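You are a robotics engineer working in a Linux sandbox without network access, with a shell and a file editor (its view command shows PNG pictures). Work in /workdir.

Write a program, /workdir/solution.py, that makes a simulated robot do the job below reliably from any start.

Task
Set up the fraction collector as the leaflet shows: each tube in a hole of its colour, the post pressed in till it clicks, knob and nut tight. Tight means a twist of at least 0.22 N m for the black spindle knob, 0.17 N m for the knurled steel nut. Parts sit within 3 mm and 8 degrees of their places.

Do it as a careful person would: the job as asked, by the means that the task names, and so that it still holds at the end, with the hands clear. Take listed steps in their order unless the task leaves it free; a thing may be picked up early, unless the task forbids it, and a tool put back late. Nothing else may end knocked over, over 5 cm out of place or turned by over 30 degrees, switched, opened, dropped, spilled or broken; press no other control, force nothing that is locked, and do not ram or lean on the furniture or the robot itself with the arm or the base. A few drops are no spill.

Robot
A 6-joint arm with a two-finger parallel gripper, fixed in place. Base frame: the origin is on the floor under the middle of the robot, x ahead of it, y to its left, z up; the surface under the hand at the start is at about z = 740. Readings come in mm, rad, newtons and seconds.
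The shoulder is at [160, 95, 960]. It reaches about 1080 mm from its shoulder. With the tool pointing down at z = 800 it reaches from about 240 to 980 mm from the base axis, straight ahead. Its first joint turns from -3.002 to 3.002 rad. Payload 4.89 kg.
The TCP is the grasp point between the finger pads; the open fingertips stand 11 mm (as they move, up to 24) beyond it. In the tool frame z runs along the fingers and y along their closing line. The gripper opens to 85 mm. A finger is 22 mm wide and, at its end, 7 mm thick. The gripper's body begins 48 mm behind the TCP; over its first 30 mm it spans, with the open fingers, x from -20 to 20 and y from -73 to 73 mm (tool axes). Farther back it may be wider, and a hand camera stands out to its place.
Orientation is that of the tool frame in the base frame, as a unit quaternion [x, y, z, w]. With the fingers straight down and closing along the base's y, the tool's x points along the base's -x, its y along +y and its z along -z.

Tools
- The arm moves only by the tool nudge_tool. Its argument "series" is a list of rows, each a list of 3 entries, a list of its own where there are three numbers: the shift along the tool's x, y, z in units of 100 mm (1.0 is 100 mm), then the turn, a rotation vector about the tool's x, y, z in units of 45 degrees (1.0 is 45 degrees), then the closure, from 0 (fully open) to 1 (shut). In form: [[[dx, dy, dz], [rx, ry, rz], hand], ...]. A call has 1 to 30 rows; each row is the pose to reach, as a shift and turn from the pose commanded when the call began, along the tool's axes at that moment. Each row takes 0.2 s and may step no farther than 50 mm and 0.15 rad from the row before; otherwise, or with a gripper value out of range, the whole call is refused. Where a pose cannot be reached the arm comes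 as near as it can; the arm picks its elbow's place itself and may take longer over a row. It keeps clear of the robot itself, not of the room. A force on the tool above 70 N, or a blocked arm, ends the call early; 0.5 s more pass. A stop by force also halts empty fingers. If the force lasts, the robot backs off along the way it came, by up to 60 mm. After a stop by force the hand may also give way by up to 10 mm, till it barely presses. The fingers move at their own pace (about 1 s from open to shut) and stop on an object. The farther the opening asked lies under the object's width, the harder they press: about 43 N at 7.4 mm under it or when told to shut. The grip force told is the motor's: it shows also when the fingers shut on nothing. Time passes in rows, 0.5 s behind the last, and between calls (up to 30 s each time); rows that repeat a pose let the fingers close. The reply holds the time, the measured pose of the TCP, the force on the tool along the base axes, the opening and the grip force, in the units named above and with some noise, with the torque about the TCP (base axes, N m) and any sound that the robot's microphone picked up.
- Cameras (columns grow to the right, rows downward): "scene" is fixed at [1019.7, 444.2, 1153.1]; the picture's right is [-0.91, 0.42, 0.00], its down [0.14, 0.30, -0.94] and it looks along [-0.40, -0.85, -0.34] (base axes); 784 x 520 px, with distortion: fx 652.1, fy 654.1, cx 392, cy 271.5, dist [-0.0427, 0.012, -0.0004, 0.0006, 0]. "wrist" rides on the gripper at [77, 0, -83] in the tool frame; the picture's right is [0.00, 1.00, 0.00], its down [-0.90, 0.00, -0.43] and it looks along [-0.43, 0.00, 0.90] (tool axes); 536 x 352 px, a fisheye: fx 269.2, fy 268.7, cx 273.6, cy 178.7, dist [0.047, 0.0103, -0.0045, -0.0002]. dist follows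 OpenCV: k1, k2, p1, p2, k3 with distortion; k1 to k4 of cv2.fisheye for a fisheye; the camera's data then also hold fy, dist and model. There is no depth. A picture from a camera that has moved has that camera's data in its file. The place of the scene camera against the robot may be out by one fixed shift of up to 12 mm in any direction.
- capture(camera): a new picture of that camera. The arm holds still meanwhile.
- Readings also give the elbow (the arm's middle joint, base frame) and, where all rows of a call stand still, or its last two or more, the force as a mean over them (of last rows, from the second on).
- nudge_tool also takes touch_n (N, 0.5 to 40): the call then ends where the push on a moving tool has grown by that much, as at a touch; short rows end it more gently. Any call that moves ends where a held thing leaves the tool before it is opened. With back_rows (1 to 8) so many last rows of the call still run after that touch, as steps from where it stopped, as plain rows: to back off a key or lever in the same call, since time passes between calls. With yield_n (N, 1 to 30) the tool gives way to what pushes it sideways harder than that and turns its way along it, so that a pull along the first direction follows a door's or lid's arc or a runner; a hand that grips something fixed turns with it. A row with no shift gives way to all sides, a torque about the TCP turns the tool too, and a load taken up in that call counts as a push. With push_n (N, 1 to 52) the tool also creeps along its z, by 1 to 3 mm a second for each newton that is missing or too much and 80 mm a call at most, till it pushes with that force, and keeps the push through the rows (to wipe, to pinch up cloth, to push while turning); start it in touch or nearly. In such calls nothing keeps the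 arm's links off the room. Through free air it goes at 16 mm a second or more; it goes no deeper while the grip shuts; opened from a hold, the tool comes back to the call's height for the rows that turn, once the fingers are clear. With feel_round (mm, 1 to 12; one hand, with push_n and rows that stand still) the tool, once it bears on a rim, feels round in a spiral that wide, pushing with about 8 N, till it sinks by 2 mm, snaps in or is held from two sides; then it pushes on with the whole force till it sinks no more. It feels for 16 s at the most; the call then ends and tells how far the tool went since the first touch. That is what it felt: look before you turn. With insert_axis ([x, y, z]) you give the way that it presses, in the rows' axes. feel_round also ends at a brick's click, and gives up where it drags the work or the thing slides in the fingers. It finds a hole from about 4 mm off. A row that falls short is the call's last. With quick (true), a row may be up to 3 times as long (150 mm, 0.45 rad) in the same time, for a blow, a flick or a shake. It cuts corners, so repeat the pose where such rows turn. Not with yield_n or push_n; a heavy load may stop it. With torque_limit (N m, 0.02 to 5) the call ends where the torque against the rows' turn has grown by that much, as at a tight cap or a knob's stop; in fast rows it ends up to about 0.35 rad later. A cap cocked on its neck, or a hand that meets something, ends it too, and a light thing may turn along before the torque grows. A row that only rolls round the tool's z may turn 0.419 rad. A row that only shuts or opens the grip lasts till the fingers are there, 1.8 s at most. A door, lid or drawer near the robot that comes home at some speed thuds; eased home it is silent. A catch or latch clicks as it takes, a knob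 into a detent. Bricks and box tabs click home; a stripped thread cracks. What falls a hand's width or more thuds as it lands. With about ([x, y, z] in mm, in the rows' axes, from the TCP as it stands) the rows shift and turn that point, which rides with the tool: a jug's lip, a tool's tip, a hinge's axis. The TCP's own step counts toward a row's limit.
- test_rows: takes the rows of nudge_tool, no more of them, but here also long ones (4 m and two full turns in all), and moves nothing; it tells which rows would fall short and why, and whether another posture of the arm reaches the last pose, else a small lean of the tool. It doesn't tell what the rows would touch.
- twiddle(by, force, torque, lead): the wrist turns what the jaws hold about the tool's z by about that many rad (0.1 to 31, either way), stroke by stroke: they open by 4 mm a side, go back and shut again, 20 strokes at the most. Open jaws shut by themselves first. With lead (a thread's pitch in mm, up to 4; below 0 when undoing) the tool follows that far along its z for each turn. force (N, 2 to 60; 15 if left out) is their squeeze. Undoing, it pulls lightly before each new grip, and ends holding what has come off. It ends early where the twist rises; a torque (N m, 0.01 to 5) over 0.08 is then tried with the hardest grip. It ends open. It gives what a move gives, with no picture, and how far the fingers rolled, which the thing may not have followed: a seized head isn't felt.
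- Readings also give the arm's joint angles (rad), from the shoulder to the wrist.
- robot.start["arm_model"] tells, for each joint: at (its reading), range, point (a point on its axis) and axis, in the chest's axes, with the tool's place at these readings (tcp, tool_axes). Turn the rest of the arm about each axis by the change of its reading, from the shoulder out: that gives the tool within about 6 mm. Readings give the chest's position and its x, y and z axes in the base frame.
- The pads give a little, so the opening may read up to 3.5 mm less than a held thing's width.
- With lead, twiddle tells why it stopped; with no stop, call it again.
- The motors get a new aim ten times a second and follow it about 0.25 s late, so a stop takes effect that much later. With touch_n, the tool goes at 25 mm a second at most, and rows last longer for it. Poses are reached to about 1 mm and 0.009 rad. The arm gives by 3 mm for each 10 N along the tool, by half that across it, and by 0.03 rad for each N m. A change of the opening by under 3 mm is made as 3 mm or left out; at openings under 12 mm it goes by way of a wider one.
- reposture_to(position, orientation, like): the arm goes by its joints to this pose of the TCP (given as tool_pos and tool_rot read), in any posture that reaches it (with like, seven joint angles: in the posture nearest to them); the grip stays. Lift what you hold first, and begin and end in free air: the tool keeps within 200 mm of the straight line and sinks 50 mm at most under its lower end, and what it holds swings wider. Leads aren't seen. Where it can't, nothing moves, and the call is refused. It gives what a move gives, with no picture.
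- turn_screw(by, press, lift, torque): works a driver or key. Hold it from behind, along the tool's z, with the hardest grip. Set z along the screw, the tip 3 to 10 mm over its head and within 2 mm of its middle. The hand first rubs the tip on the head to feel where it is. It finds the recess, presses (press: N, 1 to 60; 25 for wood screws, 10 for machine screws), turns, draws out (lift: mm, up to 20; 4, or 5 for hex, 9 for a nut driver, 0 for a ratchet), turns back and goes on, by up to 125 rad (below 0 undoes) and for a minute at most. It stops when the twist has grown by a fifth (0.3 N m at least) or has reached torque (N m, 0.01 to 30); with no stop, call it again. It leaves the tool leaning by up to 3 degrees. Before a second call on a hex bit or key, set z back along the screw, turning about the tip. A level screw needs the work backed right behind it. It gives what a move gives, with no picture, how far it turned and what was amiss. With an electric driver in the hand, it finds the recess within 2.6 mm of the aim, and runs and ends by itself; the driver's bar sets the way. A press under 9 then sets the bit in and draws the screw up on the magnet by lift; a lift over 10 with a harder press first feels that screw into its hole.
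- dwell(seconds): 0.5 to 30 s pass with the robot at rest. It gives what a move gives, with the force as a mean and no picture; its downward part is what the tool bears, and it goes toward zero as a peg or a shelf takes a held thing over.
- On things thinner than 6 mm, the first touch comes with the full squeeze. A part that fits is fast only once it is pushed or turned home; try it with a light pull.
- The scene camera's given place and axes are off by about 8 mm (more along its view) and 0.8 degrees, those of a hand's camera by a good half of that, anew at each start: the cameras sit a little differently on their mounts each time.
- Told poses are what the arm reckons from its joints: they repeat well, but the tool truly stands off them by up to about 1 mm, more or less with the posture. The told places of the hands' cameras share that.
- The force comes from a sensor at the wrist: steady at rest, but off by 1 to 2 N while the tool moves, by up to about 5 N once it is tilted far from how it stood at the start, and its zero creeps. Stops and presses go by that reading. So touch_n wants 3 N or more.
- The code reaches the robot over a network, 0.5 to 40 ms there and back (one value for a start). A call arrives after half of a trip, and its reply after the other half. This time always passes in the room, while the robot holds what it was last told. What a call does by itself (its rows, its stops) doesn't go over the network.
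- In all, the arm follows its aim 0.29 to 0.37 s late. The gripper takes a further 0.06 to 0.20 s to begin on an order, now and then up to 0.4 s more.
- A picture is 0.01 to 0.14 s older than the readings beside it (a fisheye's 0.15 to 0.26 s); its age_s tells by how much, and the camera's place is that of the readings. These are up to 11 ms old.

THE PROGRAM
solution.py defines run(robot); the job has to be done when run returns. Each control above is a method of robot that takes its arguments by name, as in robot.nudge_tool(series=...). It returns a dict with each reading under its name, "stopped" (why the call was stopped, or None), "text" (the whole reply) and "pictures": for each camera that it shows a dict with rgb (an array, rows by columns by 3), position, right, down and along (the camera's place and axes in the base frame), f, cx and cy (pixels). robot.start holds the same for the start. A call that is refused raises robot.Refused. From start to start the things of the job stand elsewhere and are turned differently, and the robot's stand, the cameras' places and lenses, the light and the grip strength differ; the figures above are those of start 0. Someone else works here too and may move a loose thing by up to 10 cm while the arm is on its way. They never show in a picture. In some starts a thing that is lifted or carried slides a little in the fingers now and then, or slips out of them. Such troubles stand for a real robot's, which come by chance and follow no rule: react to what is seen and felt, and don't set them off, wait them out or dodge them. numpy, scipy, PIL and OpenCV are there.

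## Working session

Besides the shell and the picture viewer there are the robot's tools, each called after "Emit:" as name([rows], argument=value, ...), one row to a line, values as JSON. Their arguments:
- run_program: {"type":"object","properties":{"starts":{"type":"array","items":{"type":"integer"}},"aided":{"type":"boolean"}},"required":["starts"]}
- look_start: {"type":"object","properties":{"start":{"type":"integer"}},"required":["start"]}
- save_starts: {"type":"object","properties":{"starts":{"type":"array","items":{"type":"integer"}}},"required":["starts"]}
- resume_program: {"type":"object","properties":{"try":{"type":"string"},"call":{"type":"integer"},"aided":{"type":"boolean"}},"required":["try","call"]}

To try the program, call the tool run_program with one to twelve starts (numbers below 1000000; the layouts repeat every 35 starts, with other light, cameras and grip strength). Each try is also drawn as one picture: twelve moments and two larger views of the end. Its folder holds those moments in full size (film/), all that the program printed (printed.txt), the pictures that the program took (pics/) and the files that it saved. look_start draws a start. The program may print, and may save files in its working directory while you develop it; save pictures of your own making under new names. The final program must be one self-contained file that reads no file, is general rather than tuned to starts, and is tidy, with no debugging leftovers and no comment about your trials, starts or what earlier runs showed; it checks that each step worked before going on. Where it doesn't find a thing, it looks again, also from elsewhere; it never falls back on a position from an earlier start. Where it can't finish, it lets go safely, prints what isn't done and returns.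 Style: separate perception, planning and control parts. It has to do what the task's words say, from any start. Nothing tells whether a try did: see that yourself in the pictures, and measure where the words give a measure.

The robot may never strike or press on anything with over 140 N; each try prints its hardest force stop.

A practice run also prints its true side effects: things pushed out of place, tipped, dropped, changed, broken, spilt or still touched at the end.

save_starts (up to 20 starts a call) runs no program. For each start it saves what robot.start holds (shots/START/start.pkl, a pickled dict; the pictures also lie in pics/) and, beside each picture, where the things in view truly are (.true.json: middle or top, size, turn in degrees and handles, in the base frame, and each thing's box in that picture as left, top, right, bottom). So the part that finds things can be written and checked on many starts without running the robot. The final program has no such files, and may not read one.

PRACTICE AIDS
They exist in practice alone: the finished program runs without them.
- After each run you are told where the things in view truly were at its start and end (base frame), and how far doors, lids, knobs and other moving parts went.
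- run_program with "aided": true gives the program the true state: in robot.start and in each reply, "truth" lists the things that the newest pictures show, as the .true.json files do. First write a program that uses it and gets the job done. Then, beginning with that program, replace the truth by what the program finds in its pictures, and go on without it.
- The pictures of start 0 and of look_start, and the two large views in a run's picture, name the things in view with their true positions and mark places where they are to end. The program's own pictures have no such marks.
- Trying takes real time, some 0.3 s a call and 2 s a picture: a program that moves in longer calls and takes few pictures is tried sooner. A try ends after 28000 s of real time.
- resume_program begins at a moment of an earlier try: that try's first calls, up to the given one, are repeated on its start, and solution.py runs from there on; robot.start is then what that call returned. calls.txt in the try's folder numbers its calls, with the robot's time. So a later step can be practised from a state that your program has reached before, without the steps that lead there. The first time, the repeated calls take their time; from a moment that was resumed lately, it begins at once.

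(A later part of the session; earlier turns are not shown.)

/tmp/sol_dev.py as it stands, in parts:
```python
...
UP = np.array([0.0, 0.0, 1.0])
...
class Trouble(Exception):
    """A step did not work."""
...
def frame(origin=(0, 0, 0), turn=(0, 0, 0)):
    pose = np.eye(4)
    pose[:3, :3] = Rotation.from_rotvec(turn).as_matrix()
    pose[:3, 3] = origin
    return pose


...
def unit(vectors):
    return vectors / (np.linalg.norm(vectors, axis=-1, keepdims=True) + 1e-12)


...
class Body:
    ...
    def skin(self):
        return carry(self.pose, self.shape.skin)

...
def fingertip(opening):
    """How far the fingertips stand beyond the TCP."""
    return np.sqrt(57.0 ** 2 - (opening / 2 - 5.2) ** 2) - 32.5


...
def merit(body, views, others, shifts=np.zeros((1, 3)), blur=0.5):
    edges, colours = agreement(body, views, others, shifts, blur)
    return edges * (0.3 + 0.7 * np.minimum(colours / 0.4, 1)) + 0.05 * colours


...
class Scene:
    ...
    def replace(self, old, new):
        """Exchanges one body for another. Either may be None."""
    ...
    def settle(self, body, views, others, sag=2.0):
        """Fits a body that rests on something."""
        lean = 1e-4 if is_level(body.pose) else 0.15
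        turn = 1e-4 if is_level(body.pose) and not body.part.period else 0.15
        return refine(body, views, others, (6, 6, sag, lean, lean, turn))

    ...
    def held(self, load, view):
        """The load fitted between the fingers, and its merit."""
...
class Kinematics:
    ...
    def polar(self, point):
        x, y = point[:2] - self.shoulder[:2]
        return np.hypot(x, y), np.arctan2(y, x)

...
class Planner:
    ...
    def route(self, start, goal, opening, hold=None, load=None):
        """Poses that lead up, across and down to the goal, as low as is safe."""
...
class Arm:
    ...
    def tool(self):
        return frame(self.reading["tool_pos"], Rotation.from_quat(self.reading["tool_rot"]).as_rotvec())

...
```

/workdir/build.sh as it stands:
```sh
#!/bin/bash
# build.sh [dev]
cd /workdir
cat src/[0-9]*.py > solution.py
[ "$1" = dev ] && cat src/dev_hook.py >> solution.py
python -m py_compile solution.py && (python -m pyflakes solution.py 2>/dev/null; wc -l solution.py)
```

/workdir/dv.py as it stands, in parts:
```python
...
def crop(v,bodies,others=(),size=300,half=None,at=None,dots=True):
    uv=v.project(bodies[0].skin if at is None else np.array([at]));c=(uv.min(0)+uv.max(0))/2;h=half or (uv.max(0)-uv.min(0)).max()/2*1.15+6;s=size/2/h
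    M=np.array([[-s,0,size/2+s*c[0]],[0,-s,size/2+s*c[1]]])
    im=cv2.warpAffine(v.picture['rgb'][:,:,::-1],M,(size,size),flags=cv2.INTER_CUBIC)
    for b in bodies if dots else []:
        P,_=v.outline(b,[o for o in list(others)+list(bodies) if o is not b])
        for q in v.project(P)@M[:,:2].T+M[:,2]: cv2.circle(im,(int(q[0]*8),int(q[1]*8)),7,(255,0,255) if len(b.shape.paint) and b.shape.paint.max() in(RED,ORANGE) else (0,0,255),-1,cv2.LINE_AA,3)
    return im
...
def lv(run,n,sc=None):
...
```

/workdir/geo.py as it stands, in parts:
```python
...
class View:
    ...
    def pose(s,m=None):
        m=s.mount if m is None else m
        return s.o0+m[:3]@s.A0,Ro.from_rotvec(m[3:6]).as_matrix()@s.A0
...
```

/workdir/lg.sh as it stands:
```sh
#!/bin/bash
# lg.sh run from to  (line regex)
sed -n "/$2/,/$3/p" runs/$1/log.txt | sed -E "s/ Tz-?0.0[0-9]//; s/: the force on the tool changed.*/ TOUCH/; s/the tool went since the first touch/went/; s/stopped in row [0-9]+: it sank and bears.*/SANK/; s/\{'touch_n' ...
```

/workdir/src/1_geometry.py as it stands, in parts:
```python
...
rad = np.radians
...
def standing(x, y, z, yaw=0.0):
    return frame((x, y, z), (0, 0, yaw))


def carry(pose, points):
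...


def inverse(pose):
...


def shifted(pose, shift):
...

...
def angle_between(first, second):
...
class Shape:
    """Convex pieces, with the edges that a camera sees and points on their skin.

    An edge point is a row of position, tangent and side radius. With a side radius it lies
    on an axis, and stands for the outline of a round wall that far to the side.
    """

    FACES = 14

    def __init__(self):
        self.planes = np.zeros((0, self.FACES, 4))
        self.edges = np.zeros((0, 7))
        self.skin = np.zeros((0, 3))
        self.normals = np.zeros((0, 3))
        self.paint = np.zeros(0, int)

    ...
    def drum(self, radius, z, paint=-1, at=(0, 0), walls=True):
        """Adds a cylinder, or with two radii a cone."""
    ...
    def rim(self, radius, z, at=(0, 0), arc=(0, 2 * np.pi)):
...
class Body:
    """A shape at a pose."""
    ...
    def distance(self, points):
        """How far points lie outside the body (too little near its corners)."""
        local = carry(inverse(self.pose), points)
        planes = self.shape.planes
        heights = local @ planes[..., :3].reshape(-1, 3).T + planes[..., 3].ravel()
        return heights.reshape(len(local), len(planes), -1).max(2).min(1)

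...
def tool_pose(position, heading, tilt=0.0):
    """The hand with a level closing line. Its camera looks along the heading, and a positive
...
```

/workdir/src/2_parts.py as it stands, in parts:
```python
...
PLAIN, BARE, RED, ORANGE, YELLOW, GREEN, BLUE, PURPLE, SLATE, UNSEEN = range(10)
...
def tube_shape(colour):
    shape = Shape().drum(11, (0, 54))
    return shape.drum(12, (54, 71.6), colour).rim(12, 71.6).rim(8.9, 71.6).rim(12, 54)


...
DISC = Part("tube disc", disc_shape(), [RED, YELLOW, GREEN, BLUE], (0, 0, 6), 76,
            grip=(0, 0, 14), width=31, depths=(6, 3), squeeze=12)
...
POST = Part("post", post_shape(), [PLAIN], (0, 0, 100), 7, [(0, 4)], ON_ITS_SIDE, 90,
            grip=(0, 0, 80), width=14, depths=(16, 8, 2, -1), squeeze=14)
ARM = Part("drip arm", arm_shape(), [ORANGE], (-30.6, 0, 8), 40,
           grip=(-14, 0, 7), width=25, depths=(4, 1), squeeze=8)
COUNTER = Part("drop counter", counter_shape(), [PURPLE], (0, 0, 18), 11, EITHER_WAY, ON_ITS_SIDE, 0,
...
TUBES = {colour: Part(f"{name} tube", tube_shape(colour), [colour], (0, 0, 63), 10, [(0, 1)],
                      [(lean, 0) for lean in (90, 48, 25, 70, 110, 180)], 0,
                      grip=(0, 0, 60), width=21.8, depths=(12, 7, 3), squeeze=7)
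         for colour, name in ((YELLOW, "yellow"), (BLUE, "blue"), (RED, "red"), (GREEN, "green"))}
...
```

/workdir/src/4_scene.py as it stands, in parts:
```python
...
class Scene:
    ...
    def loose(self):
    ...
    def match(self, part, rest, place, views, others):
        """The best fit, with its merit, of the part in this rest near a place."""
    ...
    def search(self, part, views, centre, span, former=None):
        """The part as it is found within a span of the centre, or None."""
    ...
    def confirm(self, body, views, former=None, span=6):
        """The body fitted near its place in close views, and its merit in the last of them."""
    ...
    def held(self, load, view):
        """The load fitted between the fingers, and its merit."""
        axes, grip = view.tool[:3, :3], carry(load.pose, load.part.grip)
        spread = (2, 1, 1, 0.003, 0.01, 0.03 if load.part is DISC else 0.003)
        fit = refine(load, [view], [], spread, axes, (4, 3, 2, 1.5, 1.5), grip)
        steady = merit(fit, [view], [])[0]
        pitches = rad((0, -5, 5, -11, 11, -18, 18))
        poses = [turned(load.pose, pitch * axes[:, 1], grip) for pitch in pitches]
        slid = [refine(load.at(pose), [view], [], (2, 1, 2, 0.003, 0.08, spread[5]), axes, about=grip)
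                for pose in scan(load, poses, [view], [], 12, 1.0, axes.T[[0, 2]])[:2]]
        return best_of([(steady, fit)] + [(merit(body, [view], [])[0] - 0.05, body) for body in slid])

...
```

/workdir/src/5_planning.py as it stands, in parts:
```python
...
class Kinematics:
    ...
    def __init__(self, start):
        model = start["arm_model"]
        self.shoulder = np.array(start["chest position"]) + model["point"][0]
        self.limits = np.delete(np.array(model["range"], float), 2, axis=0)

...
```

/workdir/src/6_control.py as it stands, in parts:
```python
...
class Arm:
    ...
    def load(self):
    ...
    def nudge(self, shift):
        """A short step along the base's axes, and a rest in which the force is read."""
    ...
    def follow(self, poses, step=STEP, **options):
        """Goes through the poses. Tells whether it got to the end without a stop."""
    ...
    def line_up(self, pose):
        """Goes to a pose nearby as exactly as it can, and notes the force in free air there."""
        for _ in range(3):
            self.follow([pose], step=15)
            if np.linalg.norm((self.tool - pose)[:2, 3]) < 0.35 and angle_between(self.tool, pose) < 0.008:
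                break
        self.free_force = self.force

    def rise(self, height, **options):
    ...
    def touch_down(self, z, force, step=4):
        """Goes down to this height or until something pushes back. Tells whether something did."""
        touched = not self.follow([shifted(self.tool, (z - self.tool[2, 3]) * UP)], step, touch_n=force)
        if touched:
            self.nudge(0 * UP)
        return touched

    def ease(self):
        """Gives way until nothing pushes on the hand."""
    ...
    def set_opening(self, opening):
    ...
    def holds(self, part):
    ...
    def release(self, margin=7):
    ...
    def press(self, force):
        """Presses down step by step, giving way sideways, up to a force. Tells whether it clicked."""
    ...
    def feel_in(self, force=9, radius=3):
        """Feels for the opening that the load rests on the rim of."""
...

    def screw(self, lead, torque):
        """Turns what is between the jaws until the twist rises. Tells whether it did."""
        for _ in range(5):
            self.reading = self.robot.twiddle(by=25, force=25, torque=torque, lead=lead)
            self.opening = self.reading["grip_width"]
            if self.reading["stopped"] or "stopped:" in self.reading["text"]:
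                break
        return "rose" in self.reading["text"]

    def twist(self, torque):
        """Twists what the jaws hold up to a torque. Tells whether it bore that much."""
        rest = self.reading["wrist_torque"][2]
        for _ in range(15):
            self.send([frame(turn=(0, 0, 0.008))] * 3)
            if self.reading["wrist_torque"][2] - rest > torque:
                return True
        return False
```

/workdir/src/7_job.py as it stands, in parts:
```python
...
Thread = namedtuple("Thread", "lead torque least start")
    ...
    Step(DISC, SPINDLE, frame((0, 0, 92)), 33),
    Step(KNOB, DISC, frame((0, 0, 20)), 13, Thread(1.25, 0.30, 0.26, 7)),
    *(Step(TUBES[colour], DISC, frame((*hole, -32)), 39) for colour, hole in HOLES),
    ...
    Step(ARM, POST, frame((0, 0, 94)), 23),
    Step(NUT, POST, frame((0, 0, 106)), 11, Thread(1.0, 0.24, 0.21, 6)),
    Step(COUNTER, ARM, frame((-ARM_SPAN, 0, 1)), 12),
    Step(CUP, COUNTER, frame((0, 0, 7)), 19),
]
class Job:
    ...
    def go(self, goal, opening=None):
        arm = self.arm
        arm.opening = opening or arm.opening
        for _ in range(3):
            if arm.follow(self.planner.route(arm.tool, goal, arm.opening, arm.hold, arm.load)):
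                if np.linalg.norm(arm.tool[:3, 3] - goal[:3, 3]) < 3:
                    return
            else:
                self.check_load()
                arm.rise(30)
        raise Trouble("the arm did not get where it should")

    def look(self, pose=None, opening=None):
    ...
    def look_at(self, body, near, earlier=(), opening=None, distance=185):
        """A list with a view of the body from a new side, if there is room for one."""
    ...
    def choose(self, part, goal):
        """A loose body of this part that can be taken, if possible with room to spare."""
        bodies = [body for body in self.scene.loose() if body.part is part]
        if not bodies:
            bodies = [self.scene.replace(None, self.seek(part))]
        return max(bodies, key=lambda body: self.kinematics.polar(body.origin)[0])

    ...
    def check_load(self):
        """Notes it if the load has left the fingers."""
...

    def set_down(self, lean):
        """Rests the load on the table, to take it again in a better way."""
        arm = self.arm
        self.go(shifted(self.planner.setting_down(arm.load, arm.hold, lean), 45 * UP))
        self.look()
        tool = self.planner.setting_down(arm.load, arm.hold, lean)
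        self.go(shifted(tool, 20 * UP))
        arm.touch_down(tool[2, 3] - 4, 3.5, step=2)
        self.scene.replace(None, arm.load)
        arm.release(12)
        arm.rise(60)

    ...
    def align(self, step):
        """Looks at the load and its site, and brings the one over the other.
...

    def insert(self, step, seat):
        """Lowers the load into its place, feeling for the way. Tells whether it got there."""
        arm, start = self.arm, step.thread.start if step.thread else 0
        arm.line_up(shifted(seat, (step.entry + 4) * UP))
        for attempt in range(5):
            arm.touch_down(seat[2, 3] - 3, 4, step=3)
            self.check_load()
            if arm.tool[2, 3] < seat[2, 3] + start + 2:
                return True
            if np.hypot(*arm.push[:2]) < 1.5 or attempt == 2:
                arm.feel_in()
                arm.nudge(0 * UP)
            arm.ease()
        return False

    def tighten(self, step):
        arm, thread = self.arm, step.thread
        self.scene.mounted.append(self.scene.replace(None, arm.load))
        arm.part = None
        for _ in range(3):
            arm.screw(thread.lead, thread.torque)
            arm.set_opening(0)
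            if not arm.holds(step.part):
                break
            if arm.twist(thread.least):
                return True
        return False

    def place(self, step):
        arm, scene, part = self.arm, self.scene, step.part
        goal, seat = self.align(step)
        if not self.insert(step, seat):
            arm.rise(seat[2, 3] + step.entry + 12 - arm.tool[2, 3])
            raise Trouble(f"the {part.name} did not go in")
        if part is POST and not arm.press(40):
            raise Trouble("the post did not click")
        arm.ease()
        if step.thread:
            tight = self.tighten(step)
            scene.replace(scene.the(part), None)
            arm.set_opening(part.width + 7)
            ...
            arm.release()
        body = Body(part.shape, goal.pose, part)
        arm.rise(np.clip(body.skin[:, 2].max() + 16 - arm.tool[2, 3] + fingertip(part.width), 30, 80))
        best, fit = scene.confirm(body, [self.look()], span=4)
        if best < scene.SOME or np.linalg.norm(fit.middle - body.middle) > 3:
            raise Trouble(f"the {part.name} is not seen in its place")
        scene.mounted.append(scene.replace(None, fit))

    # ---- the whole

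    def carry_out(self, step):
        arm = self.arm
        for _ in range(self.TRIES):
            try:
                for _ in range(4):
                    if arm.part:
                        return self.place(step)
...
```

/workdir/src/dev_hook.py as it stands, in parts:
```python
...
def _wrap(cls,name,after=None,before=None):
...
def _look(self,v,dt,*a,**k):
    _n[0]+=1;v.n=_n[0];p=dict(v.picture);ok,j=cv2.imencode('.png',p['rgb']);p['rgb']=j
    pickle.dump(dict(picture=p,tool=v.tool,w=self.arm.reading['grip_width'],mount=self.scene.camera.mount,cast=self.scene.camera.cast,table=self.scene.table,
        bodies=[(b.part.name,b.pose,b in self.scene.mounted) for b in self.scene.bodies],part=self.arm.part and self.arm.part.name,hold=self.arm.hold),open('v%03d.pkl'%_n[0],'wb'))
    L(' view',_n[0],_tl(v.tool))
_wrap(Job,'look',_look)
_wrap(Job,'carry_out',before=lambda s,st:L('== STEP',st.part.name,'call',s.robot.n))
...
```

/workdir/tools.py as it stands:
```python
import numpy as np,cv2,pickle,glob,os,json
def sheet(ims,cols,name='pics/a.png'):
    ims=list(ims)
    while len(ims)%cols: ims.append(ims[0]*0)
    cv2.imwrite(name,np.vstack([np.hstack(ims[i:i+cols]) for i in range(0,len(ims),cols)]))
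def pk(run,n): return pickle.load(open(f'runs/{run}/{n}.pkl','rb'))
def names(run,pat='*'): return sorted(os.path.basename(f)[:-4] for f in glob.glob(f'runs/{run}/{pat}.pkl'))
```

View /workdir/pics/a.png

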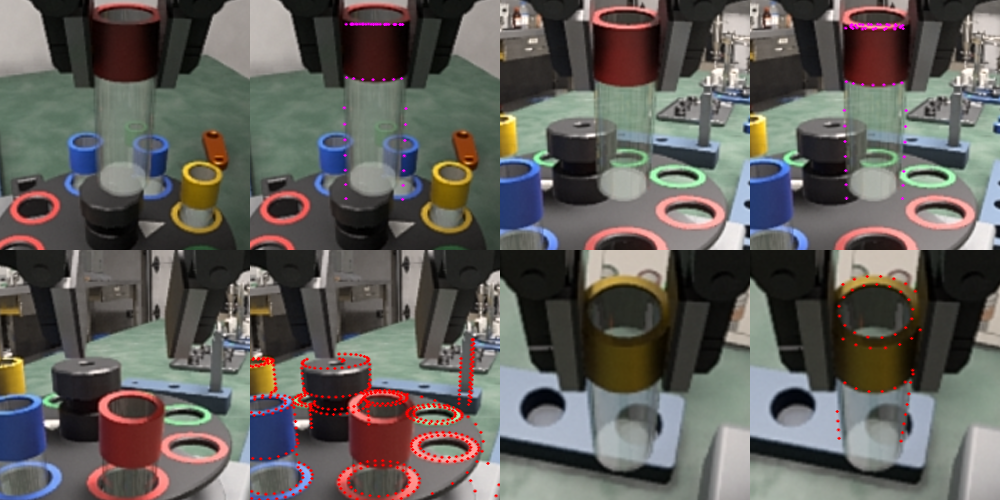

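```bash
cd /workdir; python - <<'EOF'
p='/workdir/src/1_geometry.py';s=open(p).read()
s=s.replace('''        self.planes = np.zeros((0, self.FACES, 4))
''','''        self.planes = np.zeros((0, self.FACES, 4))
        self.clear_pieces = 0
''')
s=s.replace('''            planes = self.shape.planes
            start = planes''','''            planes = self.shape.planes[self.shape.clear_pieces:]
            start = planes''')
s=s.replace('''    on an axis, and stands for the outline of a round wall that far to the side.
''','''    on an axis, and stands for the outline of a round wall that far to the side.
    The first pieces may be clear, and hide nothing.
''')
open(p,'w').write(s)
p='/workdir/src/2_parts.py';s=open(p).read()
s=s.replace('''    shape = Shape().drum(11, (0, 54))
''','''    shape = Shape().drum(11, (0, 54)).rim(10.8, 1)
    shape.clear_pieces = 1
''')
open(p,'w').write(s)
p='/workdir/src/dev_hook.py';s=open(p).read()
s=s.replace("hold=self.arm.hold),open","hold=self.arm.hold,hold0=_h[0]),open")
s=s.replace("_wrap(Job,'look',_look)","_h=[None]\n_wrap(Job,'look',_look,before=lambda s,*a,**k:_h.__setitem__(0,s.arm.hold))")
open(p,'w').write(s)
EOF
cat > t8.py <<'EOF'
from dv import *
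ims=[];P=TUBES[RED]
hold=inverse(tool_pose((1009.1,-344,811.1),rad(-20),rad(28.2)))@standing(1013.8,-346.2,740.4);hold=shifted(hold,(0,-carry(hold,P.grip)[1],0))
for n in (50,51,35,55):
    v,sc=lv('015',n);b=Body(P.shape,v.tool@hold,P) if n in(50,51) else v.held
    m,f=sc.held(b,v);print(n,m,merit(b,[v],[]),(f.origin-b.origin)@v.tool[:3,:3],np.degrees(angle_between(f.pose,b.pose)))
    ims+=[crop(v,[b],size=330),]
for n in (48,49,53,54):
    v,sc=lv('015',n);b=min([b for b in sc.bodies if b.part is P],key=lambda b:np.linalg.norm(b.origin-v.tool[:3,3]));b=sc.settle(b,[v],[],sag=.3);ims.append(crop(v,[b],size=330))
sheet(ims,4)
EOF
python t8.py
```

```text
50 0.5668178722541756 [0.54] [-0.2   -0.167  1.374] 0.6078544099898764
51 0.6017582168533665 [0.577] [-0.372  0.091  0.45 ] 0.24855613989108474
35 0.5865985103947934 [0.557] [-0.233 -0.186 -0.037] 0.22435394140034415
55 0.6389129917674954 [0.61] [-0.35  -0.111 -0.011] 0.2558501152532576
```

View /workdir/pics/a.png

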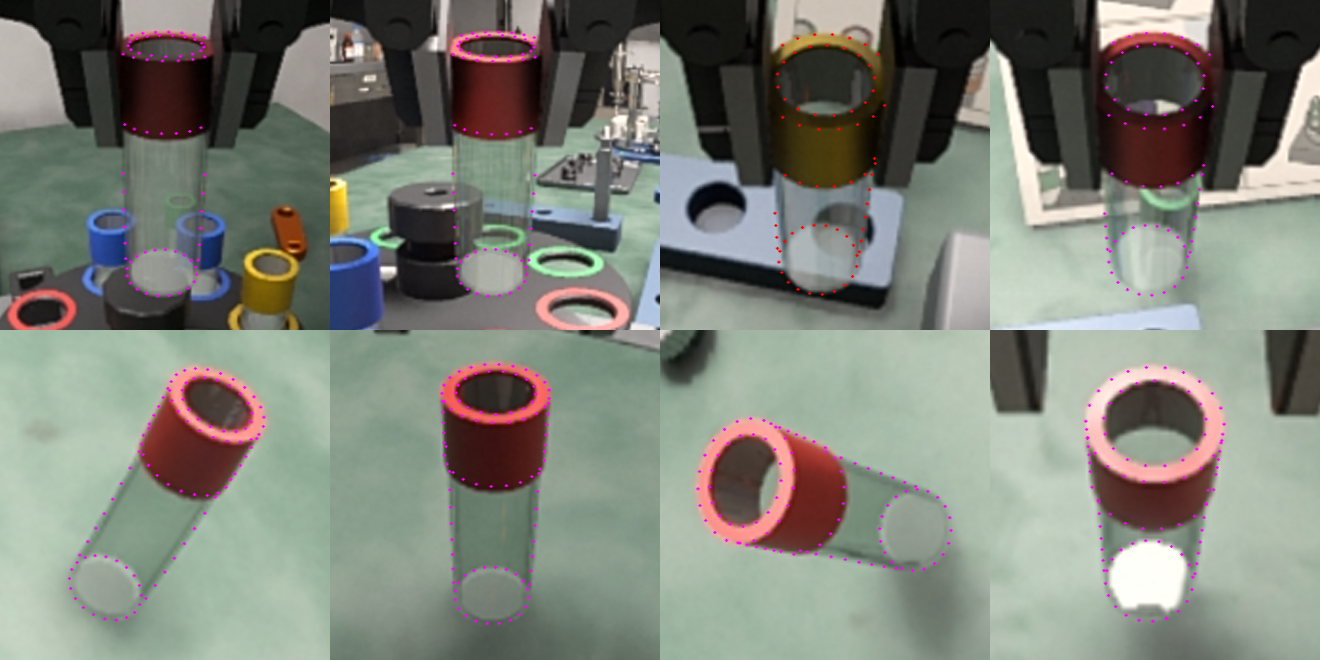

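```bash
cd /workdir; python - <<'EOF'
import pickle
d=pickle.load(open('shots/0/start.pkl','rb'));print(d['arm_model']['range'])
p='/workdir/src/2_parts.py';s=open(p).read()
s=s.replace(".rim(10.8, 1)",".rim(10.1, 1.5)")
open(p,'w').write(s)
p='/workdir/src/4_scene.py';s=open(p).read()
s=s.replace("[0] - 0.05, body) for body in slid","[0] - 0.07, body) for body in slid")
open(p,'w').write(s)
p='/workdir/src/6_control.py';s=open(p).read()
s=s.replace('''        for _ in range(3):
            self.follow([pose], step=15)
            if np.linalg.norm((self.tool - pose)[:2, 3]) < 0.35 and angle_between(self.tool, pose) < 0.008:
                break''','''        for _ in range(2):
            self.follow([pose], step=15)
            if np.linalg.norm((self.tool - pose)[:2, 3]) < 0.7 and angle_between(self.tool, pose) < 0.01:
                break''')
s=s.replace('''        touched = not self.follow([shifted(self.tool, (z - self.tool[2, 3]) * UP)], step, touch_n=force)
        if touched:
            self.nudge(0 * UP)
        return touched''','''        return not self.follow([shifted(self.tool, (z - self.tool[2, 3]) * UP)], step, touch_n=force)''')
old=s[s.index("    def screw("):s.index("    def twist(")]
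new='''    def screw(self, lead, torque, lowest):
        """Turns what is between the jaws until the twist rises, going down with it."""
        z = self.tool[2, 3]
        for _ in range(5):
            self.reading = self.robot.twiddle(by=25, force=25, torque=torque, lead=lead)
            self.opening = self.reading["grip_width"]
            if self.reading["stopped"] or "stopped:" in self.reading["text"]:
                break
            z = max(z - lead * self.reading["fingers rolled"] / (2 * np.pi), lowest)
            self.rise(z - self.tool[2, 3])

'''
s=s.replace(old,new)
open(p,'w').write(s)
p='/workdir/src/7_job.py';s=open(p).read()
old=s[s.index("    def insert("):s.index("    # ---- the whole")]
new='''    def insert(self, step, seat):
        """Lowers the load into its place, feeling for the way. Tells whether it got there."""
        arm = self.arm
        deep_enough = seat[2, 3] + (step.thread.start if step.thread else 0) + 2
        arm.line_up(shifted(seat, (step.entry + 4) * UP))
        for _ in range(3):
            arm.touch_down(seat[2, 3] - 3, 5, step=3)
            if arm.tool[2, 3] > deep_enough:
                arm.feel_in()
            self.check_load()
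            arm.ease()
            if arm.tool[2, 3] < deep_enough:
                return True
        return False

    def tighten(self, step, seat):
        """Screws the load down and lets go. Tells whether it bore the twist that is asked for."""
        arm, thread, tight = self.arm, step.thread, False
        arm.part = None
        for _ in range(3):
            arm.screw(thread.lead, thread.torque, seat[2, 3] + 1)
            arm.set_opening(0)
            if not arm.holds(step.part):
                break
            if tight := arm.twist(thread.least):
                break
        arm.set_opening(step.part.width + 7)
        return tight

    def verify(self, body):
        """Looks whether a part that was let go sits where it should. If not, it counts as loose."""
        arm, scene = self.arm, self.scene
        arm.rise(np.clip(body.skin[:, 2].max() + 16 - arm.tool[2, 3] + fingertip(body.part.width), 30, 80))
        view = self.look()
        best, fit = scene.confirm(body, [view], span=4)
        error = np.cross(fit.middle - body.middle, unit(body.middle - view.eye))
        if best < scene.FAIR or np.linalg.norm(error) > 2:
            scene.replace(None, body)
            best, fit = scene.confirm(body, [view] + self.look_at(body, arm.tool, [view.eye]), span=8)
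            scene.replace(body, fit if best > scene.SOME else body)
            if best < scene.SOME or np.linalg.norm(fit.middle - body.middle) > 3:
                raise Trouble(f"the {body.part.name} is not seen in its place")
            scene.replace(fit, None)
        scene.mounted.append(scene.replace(None, body))

    def place(self, step):
        arm, part = self.arm, step.part
        goal, seat = self.align(step)
        if not self.insert(step, seat) or part is POST and not arm.press(40):
            arm.ease()
            arm.rise(seat[2, 3] + step.entry + 12 - arm.tool[2, 3])
            raise Trouble(f"the {part.name} did not go in")
        arm.ease()
        if not step.thread:
            arm.release()
        elif not self.tighten(step, seat):
            self.scene.replace(None, Body(part.shape, goal.pose, part))
            arm.rise(40)
            raise Trouble(f"the {part.name} did not get tight")
        self.verify(Body(part.shape, goal.pose, part))

'''
s=s.replace(old,new)
s=s.replace('''        return max(bodies, key=lambda body: self.kinematics.polar(body.origin)[0])''','''        return min(bodies, key=lambda body: np.linalg.norm(body.origin - goal.pose[:3, 3]))''')
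s=s.replace('''"""A loose body of this part that can be taken, if possible with room to spare."""''','''"""The loose body of this part that is nearest to the goal."""''')
s=s.replace('''            if arm.follow(self.planner.route(arm.tool, goal, arm.opening, arm.hold, arm.load)):
                if np.linalg.norm(arm.tool[:3, 3] - goal[:3, 3]) < 3:
                    return
            else:
                self.check_load()
                arm.rise(30)
''','''            through = arm.follow(self.planner.route(arm.tool, goal, arm.opening, arm.hold, arm.load))
            if np.linalg.norm(arm.force) > 14 or "force" in (arm.reading["stopped"] or ""):
                arm.rise(40)
                raise Trouble("the hand met something on its way")
            self.check_load()
            if through and np.linalg.norm(arm.tool[:3, 3] - goal[:3, 3]) < 3:
                return
''')
open(p,'w').write(s)
EOF
./build.sh dev
```

```text
[[-2.96706, 2.96706], [-1.65806, 1.95477], [0.0, 0.0], [0.03491, 2.86234], [-1.15192, 4.76475], [-2.96706, 2.96706], [-3.05433, 3.05433]]
1786 solution.py
```

Emit:
run_program(starts=[0])

```text
start 0: the program ran to its end; ended at 1125 s after 410 calls; force stops 0; side effects: none; picture: runs/016_start0/film.png
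truly, at the start (base frame, mm): collector drive middle [655.0, -414.0, 802.0], turned -135.0 degrees; silver turntable middle [793.0, -239.0, 758.0], turned -138.0 degrees; black tube disc middle [396.0, -592.0, 750.0], turned -36.0 degrees; red collection tube middle [1013.0, -346.0, 775.0], turned -49.0 degrees; red collection tube middle [502.0, -272.0, 775.0], turned 9.0 degrees; green collection tube middle [1006.0, -200.0, 775.0], turned 166.0 degrees; green collection tube middle [492.0, -466.0, 775.0], turned 161.0 degrees; green collection tube middle [850.0, -426.0, 775.0], turned 140.0 degrees; yellow collection tube middle [604.0, -666.0, 775.0], turned 21.0 degrees; blue collection tube middle [863.0, -41.0, 775.0], turned -175.0 degrees; blue collection tube middle [561.0, -311.0, 775.0], turned 165.0 degrees; orange drip arm middle [391.0, -395.0, 746.0], turned 22.0 degrees; purple drop counter middle [750.0, -92.0, 752.0], turned -115.0 degrees; steel drip cup middle [639.0, 17.0, 765.0], turned -89.0 degrees; black spindle knob middle [789.0, -475.0, 751.0], turned -127.0 degrees; square post middle [909.0, -180.0, 802.0], turned -135.0 degrees
truly, at the end (base frame, mm): collector drive middle [655.0, -414.0, 802.0], turned -135.0 degrees; silver turntable middle [672.0, -403.0, 814.0], turned -153.0 degrees; black tube disc middle [672.0, -403.0, 842.0], turned -135.0 degrees; red collection tube middle [712.0, -444.0, 835.0], turned -162.0 degrees; red collection tube middle [672.0, -461.0, 835.0], turned 6.0 degrees; green collection tube middle [671.0, -345.0, 835.0], turned -167.0 degrees; green collection tube middle [713.0, -362.0, 835.0], turned 165.0 degrees; green collection tube middle [729.0, -403.0, 835.0], turned 92.0 degrees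; yellow collection tube middle [631.0, -362.0, 835.0], turned 41.0 degrees; blue collection tube middle [631.0, -444.0, 835.0], turned 151.0 degrees; blue collection tube middle [614.0, -403.0, 835.0], turned 130.0 degrees; orange drip arm middle [652.0, -481.0, 890.0], turned -135.0 degrees; purple drop counter middle [672.0, -461.0, 898.0], turned -143.0 degrees; steel drip cup middle [672.0, -461.0, 915.0], turned -128.0 degrees; black spindle knob middle [672.0, -403.0, 863.0], turned -170.0 degrees; square post middle [630.0, -502.0, 848.0], turned -135.0 degrees
Trying again: the drip arm did not go in.
All is set up.
```

View /workdir/runs/016_start0/film.png

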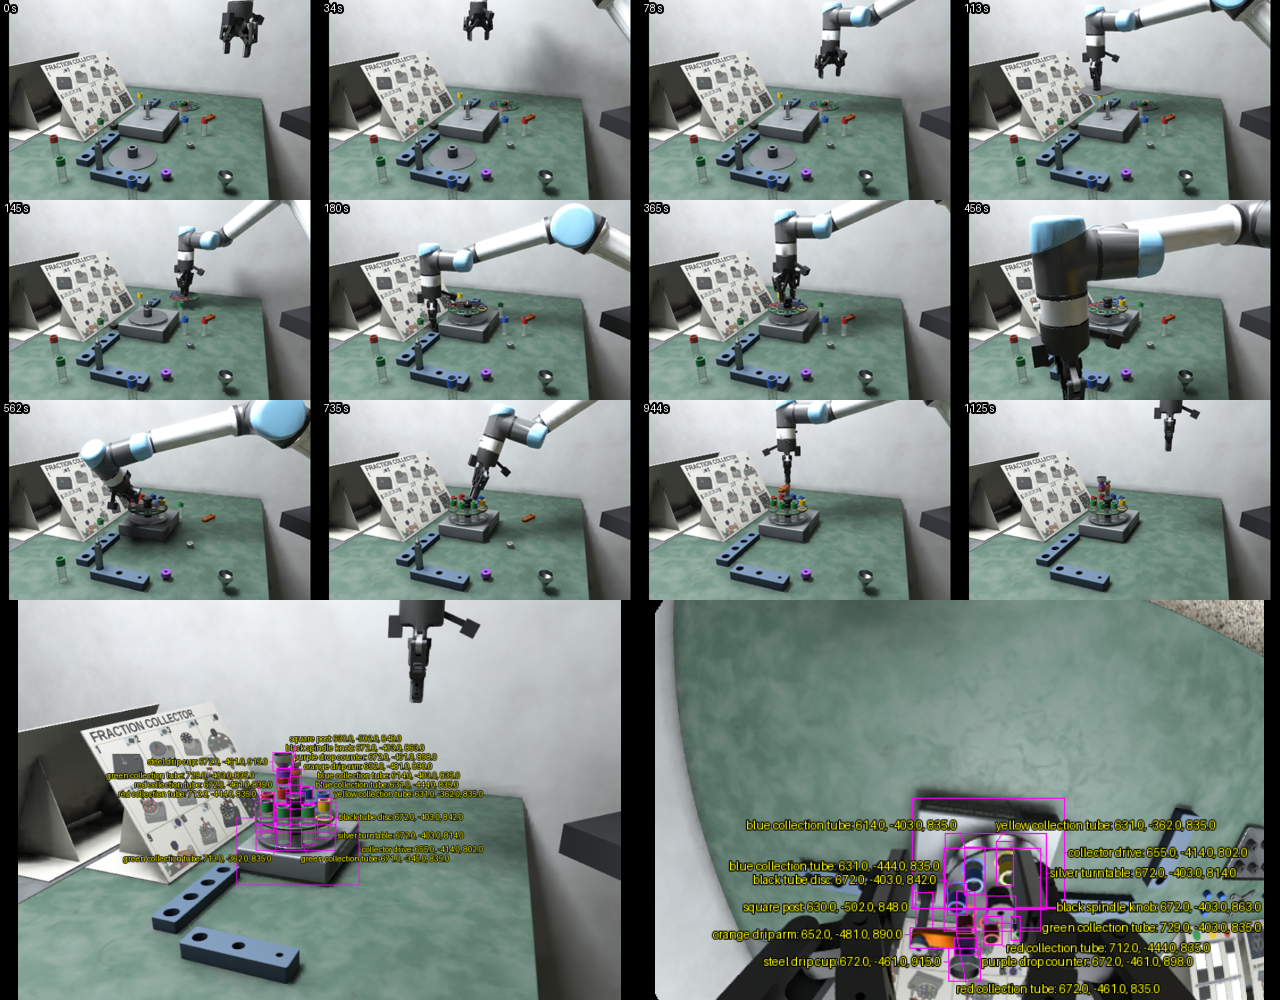

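```bash
cd /workdir; ./lg.sh 016_start0 "STEP post" "XXX" | grep -v "^ view" | grep -v "n[0-9]* .*w[0-9.]*/0$" | head -150
```

```text
== STEP post call 280
 grasp post(908.8,-180.3,4.5 y44.6) 908.8,-180.3,93.0 h-45 t0.0 o27 None slack 19.7 0.1s
 confirm [86, 87] 0.58 post(909.3,-179.6,4.5 y44.5) d [ 0.5 0.6 -0. ]
 .288 n3 909.9,-179.6,93.2 h-45 t-0.3 F[ 0.6 -0.1 -0.3] w14.0/43
 .289 n6 910.0,-179.7,143.4 h-45 t-0.3 F[ 0.3 -0.4 -1.4] w14.0/42
 .290 n23 651.1,-639.0,131.3 h-21 t0.1 F[ 0.7 -1. -1.6] w14.0/43
 held 0.67 d [-0.7 0.7 0.3] a0.2
 .292 n11 629.2,-503.3,175.9 h-45 t-0.3 F[ 0.6 -1. -1. ] w14.0/43
 held 0.75 d [0.3 0.2 0.2] a0.2
 confirm [88, 89] 0.71 socket(669.4,-401.4,0.5 y-133.5) d [-2.9 1.4 0.6]
 insert seat 629.2,-502.8,139.7 h-45 t-0.1
 .294 n3 629.0,-503.4,168.8 h-45 t0.0 F[ 0.8 -0.4 -1. ] w14.0/42
 .295 T5 n13 629.0,-503.0,140.2 h-45 t0.3 F[-0.6 -1. -0.3] w14.0/43 stopped in row 12 TOUCH
 .296 n3 629.1,-503.0,140.1 h-45 t0.3 F[-0.9 -0.4 3.1] w14.0/43
 .297 n3 629.2,-503.2,140.0 h-45 t0.3 F[-1.3 0.1 7. ] w14.0/43
 .298 n3 628.9,-503.0,139.9 h-45 t0.6 F[ 0.1 0.4 10.8] w14.0/43
 .299 n3 629.6,-502.8,139.0 h-45 t0.5 F[ 2.8 -0.1 13.2] w14.0/43 heard: snap
 .300 n3 629.7,-502.9,139.0 h-45 t0.5 F[ 2.8 -1.5 3.1] w14.0/43
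 .301 n3 629.7,-502.9,139.0 h-45 t0.5 F[ 3.1 -1.9 1.2] w14.0/43
 .302 n3 629.7,-502.8,139.0 h-45 t0.5 F[ 3.3 -2.3 -0.7] w14.0/42
 .303 n3 629.7,-502.9,139.0 h-45 t0.4 F[ 0.8 -0.9 -0.6] w14.0/43
 confirm [90] 0.50 post(630.5,-502.5,50.4 y-132.9) d [ 0.2 -0.3 -0.1]
== STEP drip arm call 306
 grasp drip arm(419.3,-384.8,-0.5 y21.5) 406.2,-389.9,26.5 h22 t0.0 o38 None slack 6.1 0.0s
 confirm [91, 92] 0.82 drip arm(419.5,-383.5,0.2 y21.7) d [0.2 1.2 0.8]
 .313 n3 406.6,-388.7,27.8 h22 t-0.1 F[ 0.4 -1.1 -0.3] w25.6/42
 .314 n6 406.7,-388.2,77.4 h22 t-0.1 F[-0. -0.2 -1.3] w25.6/42
 .315 n30 503.3,-450.6,208.7 h-141 t0.2 F[-0.1 -0.4 -0.6] w25.6/42
 held 0.78 d [ 1.4 -0.3 0.7] a0.3
 .317 n11 646.3,-633.4,209.7 h-141 t-0.3 F[ 0.9 -0.8 -0.9] w25.6/42
 held 0.80 d [ 0.2 0.2 -0.4] a0.4
 .319 n9 639.7,-493.7,206.8 h-136 t0.6 F[ 0.4 -1. -0.7] w25.6/42
 held 0.85 d [ 0.6 -0.2 -0.4] a0.4
 confirm [93, 94] 0.61 post(630.2,-502.8,49.9 y-135.1) d [-0.1 -0.6 -0.6]
 insert seat 639.1,-494.5,171.2 h-135 t1.0
 .321 n3 639.2,-494.3,198.2 h-135 t1.1 F[ 0.4 -0.7 -0.8] w25.6/42
 .322 T5 n13 639.5,-494.0,180.8 h-135 t1.1 F[ 0.4 -0.4 -0.4] w25.6/42 stopped in row 9 TOUCH
 .323 FEEL n5 640.2,-494.0,176.7 h-135 t1.3 F[-0.3 -0.1 6.9] w25.6/42 went: [0.6, 0.1, -2.5] SANK
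 .324 n3 640.1,-494.0,178.3 h-135 t1.4 F[ 0.5 -0.5 -0.9] w25.6/42
 .325 T5 n6 640.0,-494.1,176.8 h-135 t1.3 F[ 0.6 -0.5 0. ] w25.6/42 stopped in row 4 TOUCH
 .326 FEEL n5 638.6,-493.3,176.5 h-136 t1.2 F[-0. -0.3 6.3] w25.6/43 went: [-1.5, 0.9, -0.2] SANK
 .327 n3 638.9,-493.3,179.0 h-136 t1.2 F[ 0.9 -0.8 -0.9] w25.6/42
 .328 T5 n6 638.7,-493.2,176.5 h-136 t1.2 F[ 0.5 -0.8 0. ] w25.6/42 stopped in row 3 TOUCH
 .329 FEEL n5 637.8,-492.7,176.2 h-136 t0.8 F[ 0.3 -0.7 7. ] w25.6/42 went: [-1.1, 0.6, -0.1] SANK
 .330 n3 637.8,-492.5,179.2 h-136 t0.8 F[ 0.5 -0.9 -0.1] w25.6/42
 .331 n4 638.0,-492.7,206.2 h-136 t0.8 F[ 0.2 0. -1.1] w25.6/42
!! TROUBLE the drip arm did not go in
 .332 n7 502.7,-452.3,208.5 h-141 t0.3 F[-0.2 -0.9 -1.4] w25.6/42
 held 0.85 d [-1.8 0. -6.5] a17.7
 .334 n11 646.0,-634.1,209.1 h-142 t-0.3 F[ 0.6 -1.2 -1.2] w25.6/42
 held 0.97 d [0. 0. 0.1] a0.0
 .336 n8 635.6,-497.8,204.0 h-135 t-16.5 F[-0.1 -1.4 -2. ] w25.6/42
 held 0.91 d [ 0.1 -0.2 -0.1] a0.2
 confirm [96, 97] 0.62 post(630.4,-502.7,50.0 y-135.4) d [ 0.1 -0.5 -0.5]
 insert seat 635.6,-498.3,167.9 h-135 t-17.0
 .338 n3 635.9,-497.7,194.9 h-135 t-17.0 F[-0.1 -1.1 -1.9] w25.6/42
 .339 n3 635.2,-498.5,194.6 h-135 t-17.0 F[-0. -1.5 -1.6] w25.6/42
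 .340 T5 n12 634.9,-498.0,167.4 h-135 t-17.0 F[-0.3 -0.9 -0.6] w25.6/42 stopped in row 11 TOUCH
 confirm [99] 0.86 drip arm(630.1,-502.6,143.6 y-135.0) d [-0.4 0.1 -0.4]
== STEP nut call 343
 grasp nut(596.8,-215.5,0.3 y0.0) 596.8,-215.5,31.4 h-22 t0.0 o37 None slack 10.0 0.6s
 confirm [100, 101] 0.70 nut(597.7,-214.8,0.5 y0.0) d [0.9 0.6 0.2]
 confirm [100, 101] 0.31 nut(597.7,-214.6,18.1 y180.0 l180) d [ 1. 0.9 -0.2]
 .350 n3 597.6,-214.7,31.3 h-22 t0.1 F[ 0.3 -1.3 0.2] w24.8/42
 .351 n6 597.5,-215.0,80.8 h-22 t-0.0 F[ 0.4 -0.6 -1.5] w24.8/42
 .352 n15 615.1,-505.6,236.0 h-1 t17.8 F[-0.4 -1.3 -1.9] w24.8/42
 held 0.37 d [0.3 0.9 0.2] a0.0
 .354 n12 607.3,-470.0,226.4 h-61 t34.2 F[-0.6 -0.9 -0.4] Tz0.13 w24.8/42
 held 0.84 d [ 0.4 0.1 -0.3] a0.0
 .356 n8 630.7,-502.7,210.2 h-41 t0.1 F[ 0.7 -0.8 -0.8] w24.8/42
 held 0.71 d [ 0. -0. 0.2] a0.1
 confirm [102, 103] 0.58 post(630.0,-502.2,50.6 y-134.5) d [-0.3 -0. 0.1]
 insert seat 629.9,-503.3,187.4 h-41 t0.2
 .358 n3 630.1,-503.8,202.1 h-41 t0.1 F[ 0.5 -0.9 -0.7] w24.8/42
 .359 T5 n8 630.0,-503.2,193.5 h-41 t0.1 F[-0.1 -0.9 -0.8] w24.8/42 stopped in row 5 TOUCH
 .360 TW n0 629.6,-502.9,191.4 h158 t0.5 F[-0.2 -0.6 -1.2] w37.2/0 fingers rolled: 18.5 strokes: 7
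 .362 TW n0 630.4,-503.2,188.4 h158 t0.6 F[ 0.7 -0.9 -0.6] w37.2/0 fingers rolled: 15.708 strokes: 6
 .364 TW n0 630.2,-503.1,187.9 h-15 t-0.6 F[ 0.8 -0.7 -0.4] w36.4/0 fingers rolled: 4.014 strokes: 4 stopped: the twist at the wrist rose to the torque asked for
 .365 n3 630.2,-503.1,187.9 h-15 t-0.6 F[ 0.8 -0.7 -0.3] w24.1/43
 .366 n3 630.2,-503.1,187.9 h-15 t-0.6 F[ 0.7 -0.7 -0.4] Tz0.15 w24.1/43
 .367 n3 630.3,-503.1,187.9 h-15 t-0.5 F[ 0.7 -0.7 -0.4] Tz0.17 w24.1/42
 .368 n3 630.3,-503.1,187.9 h-16 t-0.5 F[ 0.9 -0.4 -0.9] Tz0.19 w24.1/43
 .369 n3 630.3,-503.1,187.9 h-16 t-0.5 F[ 0.9 -0.4 -1. ] Tz0.17 w24.1/43
 .370 n3 630.3,-503.1,187.9 h-16 t-0.5 F[ 0.8 -0.4 -1. ] Tz0.22 w24.1/43
 confirm [105] 0.76 nut(630.2,-502.1,156.9 y-135.2) d [0.2 0.1 0.4]
== STEP drop counter call 373
 grasp drop counter(749.9,-92.3,0.8 y0.0) 749.9,-92.3,41.1 h-8 t0.0 o41 None slack 8.2 0.6s
 confirm [106, 107] 0.78 drop counter(750.3,-91.6,0.5 y0.0) d [ 0.5 0.7 -0.3]
 confirm [106, 107] 0.21 drop counter(756.3,-92.5,25.1 y180.0 l180) d [ 6.4 -0.2 -0.7]
 .381 n3 750.7,-91.2,40.8 h-8 t0.3 F[ 0.6 -0.8 0.2] w27.2/33
 .382 n6 750.5,-91.3,90.9 h-8 t0.3 F[ 0.5 -0.7 -0.7] w27.2/34
 .383 n22 679.5,-615.8,208.9 h-19 t-0.2 F[ 0.2 -0.4 -0.4] w27.2/33
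 .384 n4 677.1,-616.8,210.8 h-19 t-0.2 F[ 0.6 -0.7 -0.5] w27.2/33
 held 0.73 d [-0.1 1.1 0.3] a0.0
 .386 n8 671.7,-461.6,208.4 h-37 t0.6 F[ 0.5 -1. -0.6] w27.2/33
 held 0.69 d [0.2 0. 0.2] a0.1
 confirm [108, 109] 0.54 drip arm(630.0,-502.6,145.2 y-135.2) d [-0.5 0.1 1.3]
 insert seat 671.7,-462.0,187.0 h-37 t0.3
 .388 n3 671.7,-461.5,203.0 h-37 t0.6 F[ 0.6 -1. 0.2] w27.2/34
 .389 T5 n9 671.9,-462.0,186.0 h-37 t0.5 F[ 0.2 -0.4 2.5] w27.2/33
 confirm [110] 0.77 drop counter(670.9,-460.4,147.3 y-135.2) d [-1.1 0.5 1. ]
== STEP drip cup call 392
 grasp drip cup(638.2,17.2,-1.6 y-0.0) 638.2,17.2,57.2 h2 t0.0 o51 None slack 18.0 0.3s
 confirm [111, 112] 0.64 drip cup(639.2,17.6,0.3 y0.0) d [1.1 0.4 2. ]
 .399 n3 639.7,17.2,58.9 h2 t-0.2 F[ 0. -0.6 -0.5] w38.0/33
 .400 n6 639.5,17.2,108.9 h2 t-0.2 F[-0.3 -0.7 -1.3] w38.0/33
 .401 n27 651.8,-596.7,222.4 h-37 t0.0 F[ 0.6 -1.4 -1.1] w38.0/33
 held 0.54 d [-0.1 0.8 0.3] a0.2
 .403 n7 671.4,-461.6,243.9 h-37 t-0.0 F[ 0.2 -1. -1. ] w38.0/33
 held 0.60 d [ 0. 0.1 -0. ] a0.0
 confirm [113, 114] 0.72 drop counter(671.4,-461.1,146.1 y-135.2) d [-0.5 -0.3 -0.1]
 insert seat 671.1,-462.0,212.0 h-37 t-0.1
 .405 n3 671.5,-461.9,235.0 h-37 t-0.0 F[ 0.3 -1.1 -1.1] w38.0/33
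 .406 T5 n11 671.6,-462.1,208.9 h-37 t-0.0 F[ 0.5 -0.4 -0.4] w38.0/34
 confirm [115] 0.66 drip cup(671.7,-460.1,150.8 y-135.2) d [ 0.3 1. -2.3]
```

```bash
cd /workdir; python - <<'EOF'
p='/workdir/src/2_parts.py';s=open(p).read()
s=s.replace("grip=(-14, 0, 7), width=25,","grip=(-1, 0, 7), width=24.5,")
open(p,'w').write(s)
p='/workdir/src/4_scene.py';s=open(p).read()
s=s.replace("spread = (2, 1, 1, 0.003, 0.01, 0.03 if load.part is DISC else 0.003)","spread = (2, 1, 0.15, 0.002, 0.003, 0.03 if load.part in (DISC, ARM) else 0.002)")
s=s.replace("(2, 1, 2, 0.003, 0.08, spread[5])","(2, 1, 2, 0.002, 0.08, spread[5])")
open(p,'w').write(s)
p='/workdir/src/7_job.py';s=open(p).read()
s=s.replace("frame((0, 0, 7)), 19)","frame((0, 0, 4.5)), 21)").replace("Thread(1.25, 0.30, 0.26, 7)","Thread(1.25, 0.31, 0.27, 7)").replace("Thread(1.0, 0.24, 0.21, 6)","Thread(1.0, 0.25, 0.22, 6)")
open(p,'w').write(s)
EOF
cat > sm.py <<'EOF'
# summary of runs: sm.py 017
import sys,glob,re
for d in sorted(sum([glob.glob(f'/workdir/runs/{a}*') for a in sys.argv[1:]],[])):
    out=[];step='survey';view=0;lowc=[];feel=[];last=''
    for l in open(d+'/log.txt'):
        l=l.strip()
        if l.startswith('== STEP'): step=l[8:].split(' call')[0].replace(' tube','').replace('drip ','').replace('drop ','')
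        if l.startswith('view'): view=int(l.split()[1])
        if l.startswith('!!'): out.append(f'{step}@{view}: {l[11:]}')
        if l.startswith('Traceback'): out.append('CRASH')
        if l.startswith('search'):
            m=re.search(r'\) ([\d.]+) \d+s',l)
            if step!='survey' or not m or float(m[1])<.4 or ' l' in l: out.append(f'{step}@{view}: '+re.sub(r'search .*? (\S+( \S+)?\(|None)',r'search \1',l,1)[:70] if m else f'{step}@{view}: '+l)
        if l.startswith('held'):
            m=re.match(r'held ([\d.]+) d \[(.*)\] a([\d.]+)',l);dd=[float(x) for x in m[2].split()]
            if float(m[1])<.35 or max(map(abs,dd))>2 or float(m[3])>2: out.append(f'{step}@{view+1}: {l}')
        if l.startswith('confirm') and 'l180' not in l:
            m=re.search(r'\] (-?[\d.]+) ',l)
            if float(m[1])<.4: lowc.append(f"{l.split('] ')[1].split('(')[0]}@{view}")
        if l.startswith('set_down'): out.append(f'{step}@{view}: {l}')
        if l.startswith('grasp'):
            m=re.search(r'(\S+) slack (-?[\d.]+)',l)
            if float(m[2])<2: out.append(f'{step}@{view}: slack {m[2]}')
        if 'feel_round' in l: feel.append(step)
        if l.startswith('.'):
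            last=l.split()[1]
            x=re.sub(r'^.*? w[\d.]+/-?\d+ ?','',l)
            if x and not re.match(r'stopped in row \d+: the force on the tool changed|the tool went|fingers rolled: [\d.]+ strokes: \d+( stopped: the twist at the wrist rose.*)?$|heard: snap$',x): out.append(f'{step}@{view}{l.split()[0]}: {x[:110]}')
    print('##',d.split('/')[-1],last,'views',view,'feel:',','.join(feel),'| low:',', '.join(lowc))
    for o in out[:int(__import__('os').environ.get('N',25))]: print('  ',o)
    if len(out)>25: print('   ...',len(out))
EOF
python sm.py 016; ./build.sh dev
```

```text
## 016_start0 t1125 views 115 feel: yellow,red,green,arm,arm,arm | low: 0.37 spindle@26, 0.00 green tube@69
   red@56: held 0.58 d [15.5  0.3 -7.5] a18.0
   green@69: search green tube None  0s
   green@72: search green tube None  0s
   green@75: search green tube None  14s
   green@80: search green tube(1005.9,-200.5,0.6 y-0.0) 0.53 1s
   arm@95: the drip arm did not go in
   arm@96: held 0.85 d [-1.8  0.  -6.5] a17.7
1786 solution.py
/workdir/sm.py:13: DeprecationWarning: 'count' is passed as positional argument
  if step!='survey' or not m or float(m[1])<.4 or ' l' in l: out.append(f'{step}@{view}: '+re.sub(r'search .*? (\S+( \S+)?\(|None)',r'search \1',l,1)[:70] if m else f'{step}@{view}: '+l)
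```

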